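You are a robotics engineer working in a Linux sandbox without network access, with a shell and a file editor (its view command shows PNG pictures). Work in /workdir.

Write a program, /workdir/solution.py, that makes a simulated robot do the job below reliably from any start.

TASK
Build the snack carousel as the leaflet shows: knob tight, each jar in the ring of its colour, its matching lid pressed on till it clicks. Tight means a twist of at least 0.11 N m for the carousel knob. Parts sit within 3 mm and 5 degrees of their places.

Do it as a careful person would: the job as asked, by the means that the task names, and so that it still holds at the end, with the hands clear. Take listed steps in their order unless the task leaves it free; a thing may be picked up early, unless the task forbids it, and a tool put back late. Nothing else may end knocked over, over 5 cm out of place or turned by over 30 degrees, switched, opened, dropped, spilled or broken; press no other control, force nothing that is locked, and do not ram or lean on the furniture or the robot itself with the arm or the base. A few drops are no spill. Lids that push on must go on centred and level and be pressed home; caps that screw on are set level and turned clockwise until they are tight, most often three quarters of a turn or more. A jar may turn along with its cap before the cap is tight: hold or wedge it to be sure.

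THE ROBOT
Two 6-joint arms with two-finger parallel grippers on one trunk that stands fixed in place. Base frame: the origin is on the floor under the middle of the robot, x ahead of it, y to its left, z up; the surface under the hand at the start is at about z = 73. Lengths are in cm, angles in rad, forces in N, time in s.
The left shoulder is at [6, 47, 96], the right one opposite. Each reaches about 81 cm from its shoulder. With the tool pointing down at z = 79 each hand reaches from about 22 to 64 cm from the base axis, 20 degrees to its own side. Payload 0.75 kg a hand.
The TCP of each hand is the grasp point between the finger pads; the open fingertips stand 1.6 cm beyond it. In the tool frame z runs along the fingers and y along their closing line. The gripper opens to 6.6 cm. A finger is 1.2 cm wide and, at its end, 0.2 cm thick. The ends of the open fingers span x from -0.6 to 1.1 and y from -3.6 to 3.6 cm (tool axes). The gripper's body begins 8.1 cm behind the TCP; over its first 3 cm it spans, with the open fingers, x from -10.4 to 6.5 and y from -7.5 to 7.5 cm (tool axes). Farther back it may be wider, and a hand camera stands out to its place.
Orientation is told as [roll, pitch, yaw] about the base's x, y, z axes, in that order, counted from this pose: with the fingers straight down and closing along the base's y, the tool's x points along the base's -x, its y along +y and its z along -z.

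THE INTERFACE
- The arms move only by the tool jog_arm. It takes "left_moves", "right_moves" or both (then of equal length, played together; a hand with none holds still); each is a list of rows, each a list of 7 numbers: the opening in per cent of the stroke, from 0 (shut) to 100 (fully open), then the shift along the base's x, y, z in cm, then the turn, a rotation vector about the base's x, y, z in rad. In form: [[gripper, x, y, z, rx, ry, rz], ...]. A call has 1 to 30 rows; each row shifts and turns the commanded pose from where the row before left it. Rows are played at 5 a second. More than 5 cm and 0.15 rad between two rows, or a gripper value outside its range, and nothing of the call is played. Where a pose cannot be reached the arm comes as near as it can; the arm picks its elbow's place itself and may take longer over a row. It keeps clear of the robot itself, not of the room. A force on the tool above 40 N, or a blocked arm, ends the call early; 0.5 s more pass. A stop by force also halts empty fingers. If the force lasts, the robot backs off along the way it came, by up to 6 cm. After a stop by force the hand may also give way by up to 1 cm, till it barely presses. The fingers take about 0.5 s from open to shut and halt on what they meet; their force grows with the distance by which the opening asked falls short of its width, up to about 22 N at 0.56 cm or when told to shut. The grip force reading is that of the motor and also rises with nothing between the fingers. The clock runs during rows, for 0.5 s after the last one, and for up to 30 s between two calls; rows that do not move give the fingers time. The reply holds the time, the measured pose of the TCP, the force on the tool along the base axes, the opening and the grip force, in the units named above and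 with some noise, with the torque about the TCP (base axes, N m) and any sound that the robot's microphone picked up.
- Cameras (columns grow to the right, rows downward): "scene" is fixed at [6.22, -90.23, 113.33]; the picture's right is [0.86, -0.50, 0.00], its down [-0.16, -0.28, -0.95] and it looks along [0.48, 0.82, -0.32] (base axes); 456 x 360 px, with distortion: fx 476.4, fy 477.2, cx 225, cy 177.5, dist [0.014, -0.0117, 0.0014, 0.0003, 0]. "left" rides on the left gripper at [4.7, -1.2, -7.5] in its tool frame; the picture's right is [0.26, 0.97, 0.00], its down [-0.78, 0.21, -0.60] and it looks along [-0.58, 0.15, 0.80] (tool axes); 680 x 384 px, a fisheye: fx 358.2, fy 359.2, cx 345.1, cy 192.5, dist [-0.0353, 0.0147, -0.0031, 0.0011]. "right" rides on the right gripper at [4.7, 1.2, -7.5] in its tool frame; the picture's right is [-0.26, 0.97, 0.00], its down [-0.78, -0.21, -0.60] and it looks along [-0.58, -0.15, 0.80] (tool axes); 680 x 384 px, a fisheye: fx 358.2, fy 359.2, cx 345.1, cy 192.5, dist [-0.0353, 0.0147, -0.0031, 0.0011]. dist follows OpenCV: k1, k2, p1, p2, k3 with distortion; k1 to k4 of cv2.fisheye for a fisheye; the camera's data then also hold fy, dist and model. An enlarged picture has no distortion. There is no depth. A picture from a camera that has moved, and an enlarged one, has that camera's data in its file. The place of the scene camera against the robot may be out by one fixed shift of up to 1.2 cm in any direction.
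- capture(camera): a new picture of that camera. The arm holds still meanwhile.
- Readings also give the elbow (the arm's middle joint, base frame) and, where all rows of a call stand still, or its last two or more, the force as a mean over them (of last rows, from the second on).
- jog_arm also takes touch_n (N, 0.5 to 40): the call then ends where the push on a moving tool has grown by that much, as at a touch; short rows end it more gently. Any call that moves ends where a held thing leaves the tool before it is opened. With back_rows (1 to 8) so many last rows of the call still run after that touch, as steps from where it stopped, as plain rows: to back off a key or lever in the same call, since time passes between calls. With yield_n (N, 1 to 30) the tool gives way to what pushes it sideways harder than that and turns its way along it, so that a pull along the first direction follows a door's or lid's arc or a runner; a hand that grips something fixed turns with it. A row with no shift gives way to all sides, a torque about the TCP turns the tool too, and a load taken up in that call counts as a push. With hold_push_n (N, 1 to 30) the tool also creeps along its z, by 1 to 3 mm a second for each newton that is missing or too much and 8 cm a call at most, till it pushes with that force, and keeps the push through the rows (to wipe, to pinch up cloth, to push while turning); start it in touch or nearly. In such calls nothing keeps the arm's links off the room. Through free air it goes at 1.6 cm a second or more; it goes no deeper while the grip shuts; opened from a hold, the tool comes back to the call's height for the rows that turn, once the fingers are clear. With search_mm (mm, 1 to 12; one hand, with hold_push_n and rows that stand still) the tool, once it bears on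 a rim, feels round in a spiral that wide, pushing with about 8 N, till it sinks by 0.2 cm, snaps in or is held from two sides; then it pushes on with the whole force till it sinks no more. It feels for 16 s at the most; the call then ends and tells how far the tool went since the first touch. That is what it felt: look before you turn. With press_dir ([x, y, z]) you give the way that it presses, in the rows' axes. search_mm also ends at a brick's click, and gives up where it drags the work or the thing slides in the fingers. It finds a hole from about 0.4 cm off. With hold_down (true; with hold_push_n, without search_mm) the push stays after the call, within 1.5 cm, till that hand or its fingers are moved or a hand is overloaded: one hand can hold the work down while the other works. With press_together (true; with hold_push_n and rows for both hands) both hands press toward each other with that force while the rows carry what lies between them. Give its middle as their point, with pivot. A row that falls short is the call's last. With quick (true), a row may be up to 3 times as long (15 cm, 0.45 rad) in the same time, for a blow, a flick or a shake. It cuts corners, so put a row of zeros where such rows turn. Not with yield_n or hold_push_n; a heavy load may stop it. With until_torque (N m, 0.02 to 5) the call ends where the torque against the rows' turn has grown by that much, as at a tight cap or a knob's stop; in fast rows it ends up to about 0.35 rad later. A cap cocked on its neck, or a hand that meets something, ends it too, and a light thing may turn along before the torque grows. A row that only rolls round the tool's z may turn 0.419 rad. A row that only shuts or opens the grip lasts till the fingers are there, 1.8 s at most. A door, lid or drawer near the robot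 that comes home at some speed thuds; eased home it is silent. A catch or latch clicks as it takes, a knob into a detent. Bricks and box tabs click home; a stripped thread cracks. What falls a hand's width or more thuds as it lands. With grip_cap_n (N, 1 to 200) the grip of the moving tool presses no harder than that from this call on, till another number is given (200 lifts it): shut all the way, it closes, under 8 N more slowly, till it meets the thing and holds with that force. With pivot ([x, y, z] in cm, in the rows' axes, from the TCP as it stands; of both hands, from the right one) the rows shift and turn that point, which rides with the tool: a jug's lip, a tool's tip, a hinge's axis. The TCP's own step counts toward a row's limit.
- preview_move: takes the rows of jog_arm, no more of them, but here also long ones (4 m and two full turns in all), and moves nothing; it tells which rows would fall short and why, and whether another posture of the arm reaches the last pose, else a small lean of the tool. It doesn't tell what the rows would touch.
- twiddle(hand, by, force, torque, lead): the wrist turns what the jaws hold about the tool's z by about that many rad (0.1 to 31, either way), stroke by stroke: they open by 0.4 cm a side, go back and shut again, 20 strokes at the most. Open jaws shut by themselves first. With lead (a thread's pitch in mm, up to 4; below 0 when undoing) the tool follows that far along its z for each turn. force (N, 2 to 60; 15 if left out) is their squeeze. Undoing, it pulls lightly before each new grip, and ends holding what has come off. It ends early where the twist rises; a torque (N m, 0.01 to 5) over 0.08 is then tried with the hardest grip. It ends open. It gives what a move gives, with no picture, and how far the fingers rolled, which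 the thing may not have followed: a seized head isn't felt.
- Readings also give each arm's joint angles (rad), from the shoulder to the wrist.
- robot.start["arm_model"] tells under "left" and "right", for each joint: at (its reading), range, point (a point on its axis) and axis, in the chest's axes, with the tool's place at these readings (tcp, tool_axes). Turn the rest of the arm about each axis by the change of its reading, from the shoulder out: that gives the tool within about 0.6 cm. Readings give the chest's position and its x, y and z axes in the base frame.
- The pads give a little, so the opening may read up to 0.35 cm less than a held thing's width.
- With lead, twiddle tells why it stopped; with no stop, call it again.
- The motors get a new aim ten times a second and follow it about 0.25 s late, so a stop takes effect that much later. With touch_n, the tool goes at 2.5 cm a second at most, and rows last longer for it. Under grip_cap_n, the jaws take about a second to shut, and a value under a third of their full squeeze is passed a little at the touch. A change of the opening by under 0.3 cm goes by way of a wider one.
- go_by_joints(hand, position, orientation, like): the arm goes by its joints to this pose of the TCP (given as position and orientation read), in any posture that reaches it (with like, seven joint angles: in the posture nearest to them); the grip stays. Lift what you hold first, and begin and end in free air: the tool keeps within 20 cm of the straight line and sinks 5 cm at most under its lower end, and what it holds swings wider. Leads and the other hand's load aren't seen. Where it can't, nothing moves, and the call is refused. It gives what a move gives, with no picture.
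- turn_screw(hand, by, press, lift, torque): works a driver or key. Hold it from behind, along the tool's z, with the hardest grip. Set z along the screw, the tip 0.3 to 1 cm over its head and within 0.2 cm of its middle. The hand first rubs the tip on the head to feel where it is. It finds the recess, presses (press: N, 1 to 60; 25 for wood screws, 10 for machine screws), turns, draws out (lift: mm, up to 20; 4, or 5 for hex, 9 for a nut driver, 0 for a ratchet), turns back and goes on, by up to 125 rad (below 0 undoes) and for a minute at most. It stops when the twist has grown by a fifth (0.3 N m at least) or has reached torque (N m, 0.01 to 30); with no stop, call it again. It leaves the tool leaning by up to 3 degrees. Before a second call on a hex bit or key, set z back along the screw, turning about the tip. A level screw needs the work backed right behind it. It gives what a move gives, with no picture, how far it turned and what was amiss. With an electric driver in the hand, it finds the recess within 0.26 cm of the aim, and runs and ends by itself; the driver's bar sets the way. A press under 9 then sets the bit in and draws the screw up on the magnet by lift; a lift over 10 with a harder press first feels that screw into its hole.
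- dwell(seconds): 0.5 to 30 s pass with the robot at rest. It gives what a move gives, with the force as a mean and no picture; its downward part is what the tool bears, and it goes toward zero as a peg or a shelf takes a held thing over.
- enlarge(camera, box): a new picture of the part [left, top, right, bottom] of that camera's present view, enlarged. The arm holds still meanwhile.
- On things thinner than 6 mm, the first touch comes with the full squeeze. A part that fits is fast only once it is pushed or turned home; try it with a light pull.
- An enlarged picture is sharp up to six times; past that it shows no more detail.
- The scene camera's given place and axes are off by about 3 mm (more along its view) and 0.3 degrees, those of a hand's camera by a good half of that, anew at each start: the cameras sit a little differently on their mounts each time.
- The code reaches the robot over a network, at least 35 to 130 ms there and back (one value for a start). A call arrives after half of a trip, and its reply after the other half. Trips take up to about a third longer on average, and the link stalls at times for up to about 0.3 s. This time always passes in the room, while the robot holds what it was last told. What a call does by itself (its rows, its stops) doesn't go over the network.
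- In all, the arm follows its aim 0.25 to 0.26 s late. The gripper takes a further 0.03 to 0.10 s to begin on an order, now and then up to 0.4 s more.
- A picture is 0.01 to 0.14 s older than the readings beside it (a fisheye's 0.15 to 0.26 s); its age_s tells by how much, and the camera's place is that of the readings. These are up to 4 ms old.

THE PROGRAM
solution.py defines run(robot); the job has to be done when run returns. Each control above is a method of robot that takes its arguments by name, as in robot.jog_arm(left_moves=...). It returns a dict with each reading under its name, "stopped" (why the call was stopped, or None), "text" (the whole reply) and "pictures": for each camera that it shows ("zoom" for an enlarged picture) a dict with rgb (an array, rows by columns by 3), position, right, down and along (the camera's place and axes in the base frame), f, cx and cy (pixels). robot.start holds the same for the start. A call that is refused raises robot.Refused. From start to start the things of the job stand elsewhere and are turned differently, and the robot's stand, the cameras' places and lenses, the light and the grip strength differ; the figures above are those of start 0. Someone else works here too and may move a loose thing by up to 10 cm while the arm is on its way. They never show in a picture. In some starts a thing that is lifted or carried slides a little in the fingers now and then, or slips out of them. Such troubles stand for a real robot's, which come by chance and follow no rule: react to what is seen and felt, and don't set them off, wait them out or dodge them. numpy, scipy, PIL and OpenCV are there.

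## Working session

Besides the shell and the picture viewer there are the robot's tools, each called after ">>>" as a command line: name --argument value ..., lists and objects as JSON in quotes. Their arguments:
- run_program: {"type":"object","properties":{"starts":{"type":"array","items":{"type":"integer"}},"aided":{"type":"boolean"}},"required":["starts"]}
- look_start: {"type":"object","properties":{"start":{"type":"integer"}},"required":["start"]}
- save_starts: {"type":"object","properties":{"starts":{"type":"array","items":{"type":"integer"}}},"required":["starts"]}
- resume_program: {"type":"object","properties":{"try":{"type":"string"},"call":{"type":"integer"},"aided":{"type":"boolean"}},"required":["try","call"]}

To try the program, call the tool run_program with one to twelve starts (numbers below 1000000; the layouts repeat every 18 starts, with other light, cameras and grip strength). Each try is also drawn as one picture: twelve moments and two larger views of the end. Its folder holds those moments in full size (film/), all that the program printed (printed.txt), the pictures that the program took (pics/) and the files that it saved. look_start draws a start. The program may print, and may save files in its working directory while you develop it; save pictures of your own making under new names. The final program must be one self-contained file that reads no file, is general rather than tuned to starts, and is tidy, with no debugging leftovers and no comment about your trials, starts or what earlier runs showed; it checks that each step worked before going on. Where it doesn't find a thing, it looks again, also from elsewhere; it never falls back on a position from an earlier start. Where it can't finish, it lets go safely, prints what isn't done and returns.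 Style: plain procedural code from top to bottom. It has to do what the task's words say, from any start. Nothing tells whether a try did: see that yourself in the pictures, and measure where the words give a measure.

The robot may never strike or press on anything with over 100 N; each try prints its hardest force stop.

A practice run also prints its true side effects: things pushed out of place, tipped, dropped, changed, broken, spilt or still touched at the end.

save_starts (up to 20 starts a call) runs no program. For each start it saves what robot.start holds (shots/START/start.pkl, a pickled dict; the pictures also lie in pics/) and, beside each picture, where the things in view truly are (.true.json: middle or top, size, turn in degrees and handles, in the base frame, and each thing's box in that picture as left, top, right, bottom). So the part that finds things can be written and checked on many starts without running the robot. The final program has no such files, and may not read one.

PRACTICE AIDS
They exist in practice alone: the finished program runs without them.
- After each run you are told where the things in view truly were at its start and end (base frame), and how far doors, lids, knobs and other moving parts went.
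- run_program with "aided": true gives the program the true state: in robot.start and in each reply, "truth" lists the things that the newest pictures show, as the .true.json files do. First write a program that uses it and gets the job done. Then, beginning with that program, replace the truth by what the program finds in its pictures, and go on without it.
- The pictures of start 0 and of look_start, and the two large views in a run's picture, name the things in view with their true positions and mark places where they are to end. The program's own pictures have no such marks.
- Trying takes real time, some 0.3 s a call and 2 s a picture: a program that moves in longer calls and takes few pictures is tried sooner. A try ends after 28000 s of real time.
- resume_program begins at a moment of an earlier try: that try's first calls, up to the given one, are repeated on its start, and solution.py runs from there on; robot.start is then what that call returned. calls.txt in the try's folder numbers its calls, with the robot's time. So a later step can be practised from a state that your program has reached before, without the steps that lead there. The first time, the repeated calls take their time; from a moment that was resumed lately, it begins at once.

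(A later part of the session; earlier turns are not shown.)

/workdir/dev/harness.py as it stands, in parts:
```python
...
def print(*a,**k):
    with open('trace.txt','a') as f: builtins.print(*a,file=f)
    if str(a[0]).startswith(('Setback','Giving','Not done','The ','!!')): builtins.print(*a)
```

>>> run_program --starts '[3000,3001,3002,3003,3004,3005,3006,3007,3008,3009]'

```text
start 3000: the program ran to its end; ended at 1245 s after 649 calls; force stops 0; side effects: none; picture: runs/050_start3000/film.png
truly, at the start (base frame, cm): carousel base middle [52.0, 5.0, 81.0], turned -90.0 degrees; bearing ring middle [34.6, 41.9, 74.3], turned 147.0 degrees; carousel turntable middle [53.0, 29.5, 75.8], turned -65.0 degrees; carousel column middle [32.4, 19.7, 76.9], turned 110.0 degrees; red snack jar middle [76.2, -21.6, 76.5], turned -28.0 degrees; yellow snack jar middle [52.3, -11.5, 77.4], turned -106.0 degrees; green snack jar middle [34.6, -13.1, 77.4], turned 119.0 degrees; blue snack jar middle [52.3, -20.2, 77.4], turned -78.0 degrees; purple snack jar middle [64.0, -32.7, 77.4], turned -167.0 degrees; carousel knob middle [31.9, 34.4, 75.5], turned -25.0 degrees; red jar lid middle [31.0, 4.2, 75.2], turned -79.0 degrees; yellow jar lid middle [50.1, -40.7, 74.3], turned -177.0 degrees; green jar lid middle [37.4, -26.2, 75.2], turned 115.0 degrees; blue jar lid middle [55.0, -32.2, 75.2], turned -18.0 degrees; purple jar lid middle [43.7, -11.5, 75.2], turned -90.0 degrees; carousel board middle [48.5, 5.0, 73.4], turned -90.0 degrees
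truly, at the end (base frame, cm): carousel base middle [52.1, 4.9, 81.0], turned -90.0 degrees; carousel turntable middle [52.1, 4.9, 78.6], turned 100.0 degrees; carousel column middle [52.1, 5.0, 83.6], turned -81.0 degrees; red snack jar middle [59.0, 6.2, 80.7], turned -149.0 degrees; yellow snack jar middle [53.1, 11.9, 80.5], turned 26.0 degrees; green snack jar middle [45.8, 8.2, 80.6], turned 5.0 degrees; blue snack jar middle [47.2, 0.0, 80.8], turned -75.0 degrees; purple snack jar middle [55.4, -1.2, 80.9], turned -32.0 degrees; carousel knob middle [52.1, 4.9, 88.4], turned 106.0 degrees; red jar lid middle [59.0, 6.3, 84.6], turned 0.0 degrees; yellow jar lid middle [53.1, 12.1, 84.4], turned -72.0 degrees; green jar lid middle [45.8, 8.3, 84.4], turned 45.0 degrees; blue jar lid middle [47.1, 0.2, 84.7], turned 55.0 degrees; purple jar lid middle [55.4, -1.0, 84.7], turned 9.0 degrees
The carousel is built.

start 3001: the program ran to its end; ended at 1251 s after 650 calls; force stops 0; side effects: none; picture: runs/050_start3001/film.png
truly, at the start (base frame, cm): carousel base middle [47.0, 0.0, 81.0], turned -90.0 degrees; bearing ring middle [27.8, 31.1, 74.3], turned 51.0 degrees; carousel turntable middle [48.0, 24.5, 75.8], turned -65.0 degrees; carousel column middle [24.1, 15.0, 76.0], turned 34.0 degrees; red snack jar middle [56.0, -25.2, 77.4], turned -120.0 degrees; yellow snack jar middle [48.0, -21.3, 77.4], turned -8.0 degrees; green snack jar middle [57.2, -16.5, 77.4], turned -122.0 degrees; blue snack jar middle [30.0, -37.5, 77.4], turned 90.0 degrees; purple snack jar middle [38.8, -23.8, 77.4], turned -84.0 degrees; carousel knob middle [29.0, -0.2, 75.5], turned 64.0 degrees; red jar lid middle [28.9, -20.1, 75.2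], turned -13.0 degrees; yellow jar lid middle [60.0, -43.8, 74.3], turned 74.0 degrees; green jar lid middle [46.4, -44.2, 74.3], turned -167.0 degrees; blue jar lid middle [40.4, -33.6, 75.2], turned 58.0 degrees; purple jar lid middle [38.7, -16.5, 75.2], turned -90.0 degrees; carousel board middle [43.5, 0.0, 73.4], turned -90.0 degrees
truly, at the end (base frame, cm): carousel base middle [47.3, 0.2, 81.0], turned -90.0 degrees; carousel turntable middle [47.3, 0.2, 78.6], turned -39.0 degrees; carousel column middle [47.3, 0.2, 83.6], turned 177.0 degrees; red snack jar middle [42.9, -5.2, 80.8], turned -131.0 degrees; yellow snack jar middle [51.1, -5.6, 80.9], turned 106.0 degrees; green snack jar middle [54.1, 2.1, 80.7], turned 27.0 degrees; blue snack jar middle [47.5, 7.2, 80.5], turned 53.0 degrees; purple snack jar middle [40.8, 2.8, 80.6], turned -69.0 degrees; carousel knob middle [47.3, 0.2, 88.4], turned 86.0 degrees; red jar lid middle [42.9, -5.1, 84.7], turned 0.0 degrees; yellow jar lid middle [51.1, -5.5, 84.7], turned -117.0 degrees; green jar lid middle [54.0, 2.2, 84.5], turned 157.0 degrees; blue jar lid middle [47.5, 7.3, 84.4], turned -47.0 degrees; purple jar lid middle [40.8, 2.9, 84.5], turned 159.0 degrees
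Setback: the purple jar stands otherwise than planned.
The carousel is built.

start 3002: the program ran to its end; ended at 1263 s after 659 calls; force stops 0; side effects: none; picture: runs/050_start3002/film.png
truly, at the start (base frame, cm): carousel base middle [52.0, 5.0, 81.0], turned -90.0 degrees; bearing ring middle [31.3, 21.7, 74.3], turned 137.0 degrees; carousel turntable middle [53.0, 29.5, 75.8], turned -65.0 degrees; carousel column middle [29.3, 34.5, 76.0], turned 143.0 degrees; red snack jar middle [62.2, -19.5, 77.4], turned 168.0 degrees; yellow snack jar middle [35.4, -14.8, 77.4], turned 134.0 degrees; green snack jar middle [61.0, -11.5, 77.4], turned -92.0 degrees; blue snack jar middle [51.9, -17.0, 77.4], turned 106.0 degrees; purple snack jar middle [63.5, -32.0, 77.4], turned -153.0 degrees; carousel knob middle [36.8, 50.2, 74.6], turned -144.0 degrees; red jar lid middle [41.2, -24.7, 75.2], turned -16.0 degrees; yellow jar lid middle [53.9, -39.1, 74.3], turned -167.0 degrees; green jar lid middle [31.9, -25.0, 75.2], turned -138.0 degrees; blue jar lid middle [38.5, -35.1, 74.9], turned 10.0 degrees; purple jar lid middle [31.6, 7.8, 75.2], turned 42.0 degrees; carousel board middle [48.5, 5.0, 73.4], turned -90.0 degrees
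truly, at the end (base frame, cm): carousel base middle [52.2, 5.0, 81.0], turned -90.0 degrees; carousel turntable middle [52.2, 5.0, 78.6], turned -36.0 degrees; carousel column middle [52.2, 5.0, 83.6], turned 179.0 degrees; red snack jar middle [48.0, -0.6, 80.8], turned 180.0 degrees; yellow snack jar middle [56.3, -0.6, 80.9], turned -170.0 degrees; green snack jar middle [58.8, 7.1, 80.7], turned 40.0 degrees; blue snack jar middle [52.1, 12.0, 80.5], turned -20.0 degrees; purple snack jar middle [45.5, 7.2, 80.6], turned 178.0 degrees; carousel knob middle [52.2, 5.0, 88.4], turned -74.0 degrees; red jar lid middle [48.0, -0.5, 84.6], turned -47.0 degrees; yellow jar lid middle [56.2, -0.5, 84.8], turned -55.0 degrees; green jar lid middle [58.8, 7.2, 84.6], turned -88.0 degrees; blue jar lid middle [52.1, 12.1, 84.4], turned 16.0 degrees; purple jar lid middle [45.4, 7.3, 84.4], turned -80.0 degrees
Setback: the red lid caught on its way down.
The carousel is built.

start 3003: the program ran to its end; ended at 1216 s after 635 calls; force stops 0; side effects: none; picture: runs/050_start3003/film.png
truly, at the start (base frame, cm): carousel base middle [47.0, 0.0, 81.0], turned -90.0 degrees; bearing ring middle [28.0, 39.5, 74.0], turned 138.0 degrees; carousel turntable middle [48.0, 24.5, 75.8], turned -65.0 degrees; carousel column middle [23.4, 30.1, 76.0], turned -177.0 degrees; red snack jar middle [51.2, -32.2, 77.4], turned 147.0 degrees; yellow snack jar middle [28.7, 7.8, 77.4], turned 38.0 degrees; green snack jar middle [72.2, -23.0, 76.5], turned -163.0 degrees; blue snack jar middle [39.1, -46.9, 76.5], turned 26.0 degrees; purple snack jar middle [51.2, -42.9, 76.5], turned -73.0 degrees; carousel knob middle [27.3, 19.5, 75.5], turned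 -174.0 degrees; red jar lid middle [30.1, -6.7, 75.2], turned 119.0 degrees; yellow jar lid middle [27.1, -30.0, 75.2], turned -88.0 degrees; green jar lid middle [48.1, -19.6, 75.2], turned -107.0 degrees; blue jar lid middle [68.5, -37.4, 74.3], turned 132.0 degrees; purple jar lid middle [35.3, -20.8, 75.2], turned 83.0 degrees; carousel board middle [43.5, 0.0, 73.4], turned -90.0 degrees
truly, at the end (base frame, cm): carousel base middle [47.0, 0.0, 81.0], turned -91.0 degrees; carousel turntable middle [47.0, 0.0, 78.6], turned 27.0 degrees; carousel column middle [47.0, 0.0, 83.6], turned -84.0 degrees; red snack jar middle [50.1, -6.2, 80.9], turned -106.0 degrees; yellow snack jar middle [53.9, 1.2, 80.7], turned 145.0 degrees; green snack jar middle [47.9, 7.0, 80.5], turned 85.0 degrees; blue snack jar middle [40.6, 3.2, 80.6], turned 59.0 degrees; purple snack jar middle [42.0, -4.9, 80.8], turned -59.0 degrees; carousel knob middle [47.0, 0.0, 88.4], turned -55.0 degrees; red jar lid middle [50.1, -6.1, 84.8], turned -148.0 degrees; yellow jar lid middle [53.8, 1.3, 84.6], turned -54.0 degrees; green jar lid middle [47.9, 7.1, 84.4], turned 160.0 degrees; blue jar lid middle [40.6, 3.3, 84.4], turned 59.0 degrees; purple jar lid middle [41.9, -4.8, 84.7], turned 94.0 degrees
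The carousel is built.

start 3004: the program ran to its end; ended at 1153 s after 615 calls; force stops 0; side effects: none; picture: runs/050_start3004/film.png
truly, at the start (base frame, cm): carousel base middle [47.0, 0.0, 81.0], turned -90.0 degrees; bearing ring middle [28.1, 1.2, 74.3], turned 138.0 degrees; carousel turntable middle [48.0, 24.5, 75.8], turned -65.0 degrees; carousel column middle [31.8, 8.1, 76.9], turned 90.0 degrees; red snack jar middle [56.0, -25.2, 77.4], turned -120.0 degrees; yellow snack jar middle [69.1, -26.0, 76.5], turned 78.0 degrees; green snack jar middle [56.0, -16.5, 77.4], turned -92.0 degrees; blue snack jar middle [50.5, -35.1, 77.4], turned 104.0 degrees; purple snack jar middle [66.5, -34.6, 76.5], turned -103.0 degrees; carousel knob middle [29.1, 23.5, 75.5], turned -153.0 degrees; red jar lid middle [29.6, -11.2, 75.2], turned 56.0 degrees; yellow jar lid middle [54.4, -47.7, 74.3], turned 89.0 degrees; green jar lid middle [29.9, -40.8, 74.8], turned 138.0 degrees; blue jar lid middle [41.5, -35.7, 75.2], turned -98.0 degrees; purple jar lid middle [37.3, -20.5, 75.2], turned 5.0 degrees; carousel board middle [43.5, 0.0, 73.4], turned -90.0 degrees
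truly, at the end (base frame, cm): carousel base middle [47.0, 0.0, 81.0], turned -90.0 degrees; carousel turntable middle [47.1, 0.0, 78.6], turned -81.0 degrees; carousel column middle [47.0, 0.1, 83.6], turned 99.0 degrees; red snack jar middle [40.1, -1.0, 80.7], turned -103.0 degrees; yellow snack jar middle [45.8, -6.8, 80.9], turned 115.0 degrees; green snack jar middle [53.3, -3.1, 80.8], turned -23.0 degrees; blue snack jar middle [52.0, 5.1, 80.6], turned -7.0 degrees; purple snack jar middle [43.9, 6.3, 80.5], turned -177.0 degrees; carousel knob middle [47.0, 0.0, 88.4], turned 168.0 degrees; red jar lid middle [40.1, -0.9, 84.5], turned 36.0 degrees; yellow jar lid middle [45.8, -6.7, 84.7], turned -151.0 degrees; green jar lid middle [53.3, -2.9, 84.7], turned 20.0 degrees; blue jar lid middle [52.0, 5.2, 84.4], turned 139.0 degrees; purple jar lid middle [43.8, 6.4, 84.4], turned -111.0 degrees
The carousel is built.

start 3005: the program ran to its end; ended at 1242 s after 651 calls; force stops 0; side effects: none; picture: runs/050_start3005/film.png
truly, at the start (base frame, cm): carousel base middle [52.0, 5.0, 81.0], turned -90.0 degrees; bearing ring middle [30.6, 2.6, 74.1], turned 57.0 degrees; carousel turntable middle [53.0, 29.5, 75.8], turned -65.0 degrees; carousel column middle [29.3, 34.1, 76.0], turned 164.0 degrees; red snack jar middle [35.4, -14.6, 77.4], turned 167.0 degrees; yellow snack jar middle [52.3, -11.5, 77.4], turned -106.0 degrees; green snack jar middle [52.8, -20.0, 77.4], turned 171.0 degrees; blue snack jar middle [72.1, -24.4, 76.5], turned -116.0 degrees; purple snack jar middle [56.4, -41.6, 76.5], turned -53.0 degrees; carousel knob middle [32.0, 22.7, 75.5], turned 52.0 degrees; red jar lid middle [44.5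, -21.8, 75.2], turned 98.0 degrees; yellow jar lid middle [43.4, -37.8, 74.3], turned 33.0 degrees; green jar lid middle [61.0, -18.8, 75.2], turned 11.0 degrees; blue jar lid middle [31.0, -23.0, 75.2], turned 76.0 degrees; purple jar lid middle [43.7, -11.5, 75.2], turned -90.0 degrees; carousel board middle [48.5, 5.0, 73.4], turned -90.0 degrees
truly, at the end (base frame, cm): carousel base middle [52.1, 4.9, 81.0], turned -91.0 degrees; carousel turntable middle [52.1, 4.9, 78.6], turned 104.0 degrees; carousel column middle [52.1, 5.0, 83.6], turned -76.0 degrees; red snack jar middle [58.8, 6.7, 80.7], turned -80.0 degrees; yellow snack jar middle [52.6, 12.0, 80.5], turned 114.0 degrees; green snack jar middle [45.6, 7.6, 80.6], turned 127.0 degrees; blue snack jar middle [47.6, -0.4, 80.8], turned -71.0 degrees; purple snack jar middle [55.8, -0.9, 80.9], turned 50.0 degrees; carousel knob middle [52.1, 4.9, 88.4], turned 31.0 degrees; red jar lid middle [58.8, 6.8, 84.5], turned -62.0 degrees; yellow jar lid middle [52.5, 12.1, 84.4], turned 20.0 degrees; green jar lid middle [45.6, 7.8, 84.4], turned -81.0 degrees; blue jar lid middle [47.6, -0.3, 84.7], turned -46.0 degrees; purple jar lid middle [55.8, -0.8, 84.7], turned 99.0 degrees
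Setback: the red jar is not where it should be.
The carousel is built.

start 3006: the program ran to its end; ended at 1164 s after 618 calls; force stops 0; side effects: none; picture: runs/050_start3006/film.png
truly, at the start (base frame, cm): carousel base middle [47.0, 0.0, 81.0], turned -90.0 degrees; bearing ring middle [28.8, -2.6, 74.3], turned 178.0 degrees; carousel turntable middle [48.0, 24.5, 75.8], turned -65.0 degrees; carousel column middle [29.5, 22.6, 76.9], turned 38.0 degrees; red snack jar middle [56.7, -21.2, 77.4], turned -23.0 degrees; yellow snack jar middle [72.6, -31.0, 76.5], turned 151.0 degrees; green snack jar middle [58.0, -44.9, 76.5], turned -94.0 degrees; blue snack jar middle [46.5, -21.4, 77.4], turned 105.0 degrees; purple snack jar middle [58.4, -33.7, 77.4], turned -87.0 degrees; carousel knob middle [30.8, 34.0, 75.5], turned 76.0 degrees; red jar lid middle [34.5, -24.2, 75.2], turned 13.0 degrees; yellow jar lid middle [46.6, -29.8, 75.2], turned 112.0 degrees; green jar lid middle [36.2, -35.2, 75.2], turned -108.0 degrees; blue jar lid middle [41.3, -44.6, 74.3], turned 83.0 degrees; purple jar lid middle [35.0, -16.4, 75.2], turned 177.0 degrees; carousel board middle [43.5, 0.0, 73.4], turned -90.0 degrees
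truly, at the end (base frame, cm): carousel base middle [47.2, -0.2, 81.0], turned -90.0 degrees; carousel turntable middle [47.2, -0.2, 78.6], turned -44.0 degrees; carousel column middle [47.2, -0.1, 83.6], turned 33.0 degrees; red snack jar middle [42.3, -5.1, 80.8], turned 72.0 degrees; yellow snack jar middle [50.5, -6.2, 80.9], turned -109.0 degrees; green snack jar middle [54.1, 1.0, 80.7], turned 52.0 degrees; blue snack jar middle [48.2, 6.8, 80.5], turned 12.0 degrees; purple snack jar middle [40.9, 2.9, 80.6], turned -120.0 degrees; carousel knob middle [47.2, -0.2, 88.4], turned 1.0 degrees; red jar lid middle [42.3, -5.0, 84.7], turned 41.0 degrees; yellow jar lid middle [50.5, -6.1, 84.7], turned -108.0 degrees; green jar lid middle [54.1, 1.1, 84.6], turned 78.0 degrees; blue jar lid middle [48.1, 6.9, 84.4], turned 72.0 degrees; purple jar lid middle [40.9, 3.0, 84.4], turned 85.0 degrees
The carousel is built.

start 3007: the program ran to its end; ended at 1160 s after 597 calls; force stops 0; side effects: none; picture: runs/050_start3007/film.png
truly, at the start (base frame, cm): carousel base middle [47.0, 0.0, 81.0], turned -90.0 degrees; bearing ring middle [32.0, 15.0, 74.3], turned -90.0 degrees; carousel turntable middle [47.2, 30.5, 75.8], turned -87.0 degrees; carousel column middle [49.8, 16.0, 76.9], turned -106.0 degrees; red snack jar middle [39.8, -15.6, 77.4], turned -88.0 degrees; yellow snack jar middle [47.3, -16.5, 77.4], turned -106.0 degrees; green snack jar middle [56.0, -16.5, 77.4], turned -92.0 degrees; blue snack jar middle [69.7, -23.3, 76.5], turned 85.0 degrees; purple snack jar middle [27.4, -20.7, 77.4], turned 94.0 degrees; carousel knob middle [27.4, 36.2, 75.5], turned -117.0 degrees; red jar lid middle [27.4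, 6.0, 75.2], turned 116.0 degrees; yellow jar lid middle [27.9, -4.9, 75.2], turned 167.0 degrees; green jar lid middle [37.3, -27.4, 75.2], turned 104.0 degrees; blue jar lid middle [44.0, -38.6, 75.1], turned -101.0 degrees; purple jar lid middle [39.6, -48.6, 74.3], turned -40.0 degrees; carousel board middle [43.5, 0.0, 73.4], turned -90.0 degrees
truly, at the end (base frame, cm): carousel base middle [47.4, 0.0, 81.0], turned -90.0 degrees; carousel turntable middle [47.4, 0.0, 78.6], turned 176.0 degrees; carousel column middle [47.4, 0.0, 83.6], turned -173.0 degrees; red snack jar middle [48.0, 7.0, 80.5], turned 136.0 degrees; yellow snack jar middle [41.0, 2.8, 80.7], turned -164.0 degrees; green snack jar middle [42.9, -5.3, 80.9], turned -111.0 degrees; blue snack jar middle [51.1, -5.9, 80.8], turned -164.0 degrees; purple snack jar middle [54.2, 1.7, 80.6], turned -160.0 degrees; carousel knob middle [47.4, 0.0, 88.4], turned 173.0 degrees; red jar lid middle [48.0, 7.1, 84.4], turned -51.0 degrees; yellow jar lid middle [41.0, 2.9, 84.6], turned 13.0 degrees; green jar lid middle [42.9, -5.2, 84.8], turned 122.0 degrees; blue jar lid middle [51.2, -5.8, 84.7], turned 8.0 degrees; purple jar lid middle [54.3, 1.8, 84.4], turned -60.0 degrees
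The carousel is built.

start 3008: the program ran to its end; ended at 1079 s after 548 calls; force stops 0; side effects: none; picture: runs/050_start3008/film.png
truly, at the start (base frame, cm): carousel base middle [42.0, 5.0, 81.0], turned -90.0 degrees; bearing ring middle [22.8, 27.3, 74.3], turned -67.0 degrees; carousel turntable middle [43.0, 29.5, 75.8], turned -65.0 degrees; carousel column middle [26.1, 14.4, 76.9], turned 32.0 degrees; red snack jar middle [51.9, -19.4, 77.4], turned 164.0 degrees; yellow snack jar middle [42.0, -13.6, 77.4], turned -112.0 degrees; green snack jar middle [51.0, -11.5, 77.4], turned -92.0 degrees; blue snack jar middle [53.4, -29.2, 77.4], turned -7.0 degrees; purple snack jar middle [35.4, -31.9, 77.4], turned 98.0 degrees; carousel knob middle [25.6, 34.1, 75.5], turned 73.0 degrees; red jar lid middle [33.9, -11.9, 75.2], turned 94.0 degrees; yellow jar lid middle [37.5, -22.2, 75.2], turned -19.0 degrees; green jar lid middle [25.8, -31.8, 75.2], turned 53.0 degrees; blue jar lid middle [22.6, -22.4, 75.2], turned 68.0 degrees; purple jar lid middle [25.2, 4.6, 75.2], turned -107.0 degrees; carousel board middle [38.5, 5.0, 73.4], turned -90.0 degrees
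truly, at the end (base frame, cm): carousel base middle [42.1, 5.1, 81.0], turned -91.0 degrees; carousel turntable middle [42.1, 5.1, 78.6], turned -105.0 degrees; carousel column middle [42.1, 5.1, 83.6], turned 40.0 degrees; red snack jar middle [35.3, 7.0, 80.7], turned 82.0 degrees; yellow snack jar middle [38.4, -0.8, 80.9], turned -69.0 degrees; green snack jar middle [46.6, -0.2, 80.8], turned -30.0 degrees; blue snack jar middle [48.6, 7.7, 80.6], turned 171.0 degrees; purple snack jar middle [41.7, 12.1, 80.5], turned 45.0 degrees; carousel knob middle [42.1, 5.1, 88.4], turned -89.0 degrees; red jar lid middle [35.4, 7.1, 84.6], turned -17.0 degrees; yellow jar lid middle [38.4, -0.7, 84.8], turned 1.0 degrees; green jar lid middle [46.6, -0.1, 84.7], turned -20.0 degrees; blue jar lid middle [48.6, 7.8, 84.4], turned 167.0 degrees; purple jar lid middle [41.7, 12.2, 84.4], turned -1.0 degrees
The carousel is built.

start 3009: the program ran to its end; ended at 1348 s after 716 calls; force stops 0; side effects: none; picture: runs/050_start3009/film.png
truly, at the start (base frame, cm): carousel base middle [52.0, 0.0, 81.0], turned -90.0 degrees; bearing ring middle [32.6, 12.7, 74.3], turned 49.0 degrees; carousel turntable middle [53.8, 24.4, 75.8], turned 174.0 degrees; carousel column middle [29.0, 21.5, 76.0], turned 113.0 degrees; red snack jar middle [53.0, -32.1, 77.4], turned 156.0 degrees; yellow snack jar middle [76.2, -33.3, 76.5], turned 154.0 degrees; green snack jar middle [31.7, -11.7, 77.4], turned 141.0 degrees; blue snack jar middle [39.7, -44.3, 76.5], turned 167.0 degrees; purple snack jar middle [62.3, -43.0, 75.7], turned 177.0 degrees; carousel knob middle [34.9, 24.4, 75.5], turned -164.0 degrees; red jar lid middle [35.3,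 -2.4, 75.2], turned 23.0 degrees; yellow jar lid middle [41.8, -24.9, 75.2], turned -90.0 degrees; green jar lid middle [61.4, -28.6, 75.2], turned 78.0 degrees; blue jar lid middle [31.7, -26.7, 75.2], turned -51.0 degrees; purple jar lid middle [50.3, -21.6, 75.2], turned 127.0 degrees; carousel board middle [48.5, 0.0, 73.4], turned -90.0 degrees
truly, at the end (base frame, cm): carousel base middle [52.0, 0.1, 81.0], turned -91.0 degrees; carousel turntable middle [52.0, 0.1, 78.6], turned 134.0 degrees; carousel column middle [52.1, 0.1, 83.6], turned 26.0 degrees; red snack jar middle [57.0, 5.0, 80.6], turned -36.0 degrees; yellow snack jar middle [48.9, 6.5, 80.5], turned 66.0 degrees; green snack jar middle [45.2, -0.8, 80.7], turned 161.0 degrees; blue snack jar middle [50.9, -6.7, 80.9], turned -75.0 degrees; purple snack jar middle [58.2, -3.1, 80.8], turned 127.0 degrees; carousel knob middle [52.0, 0.1, 88.4], turned 125.0 degrees; red jar lid middle [57.0, 5.1, 84.4], turned -124.0 degrees; yellow jar lid middle [48.9, 6.6, 84.4], turned -177.0 degrees; green jar lid middle [45.2, -0.7, 84.6], turned 109.0 degrees; blue jar lid middle [50.8, -6.6, 84.7], turned 22.0 degrees; purple jar lid middle [58.2, -3.0, 84.7], turned -69.0 degrees
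The carousel is built.
```

```bash
cd /workdir && cmp solution.py tmp/solution_v5.py && echo same && ls runs/050 && ls runs/050/* | head -30 && wc solution.py
```

```text
samels: cannot access 'runs/050': No such file or directory
```

```bash
cd /workdir && ls runs | tail -20; wc solution.py
```

```text
042_start2012
042_start2013
042_start2014
042_start2015
042_start2016
042_start2017
048_start2008
048_start5031
048_start5091
049_start2008
050_start3000
050_start3001
050_start3002
050_start3003
050_start3004
050_start3005
050_start3006
050_start3007
050_start3008
050_start3009
 1794 11273 88087 solution.py
```

```bash
cd /workdir && ls runs/050_start3000 && python3 -c "
from PIL import Image
import numpy as np
ims=[np.array(Image.open(f'runs/050_start{s}/film.png').convert('RGB')) for s in range(3000,3010)]
print(ims[0].shape)
c=[i[600:,60:580] for i in ims]
c+= [np.zeros_like(c[0])]*2
rows=[np.hstack(c[i:i+4]) for i in range(0,12,4)]
Image.fromarray(np.vstack(rows)).save('tmp/ends_050.png')
"
```

```text
calls.txt
film
film.png
pics
printed.txt
solution.py
(1000, 1280, 3)
```

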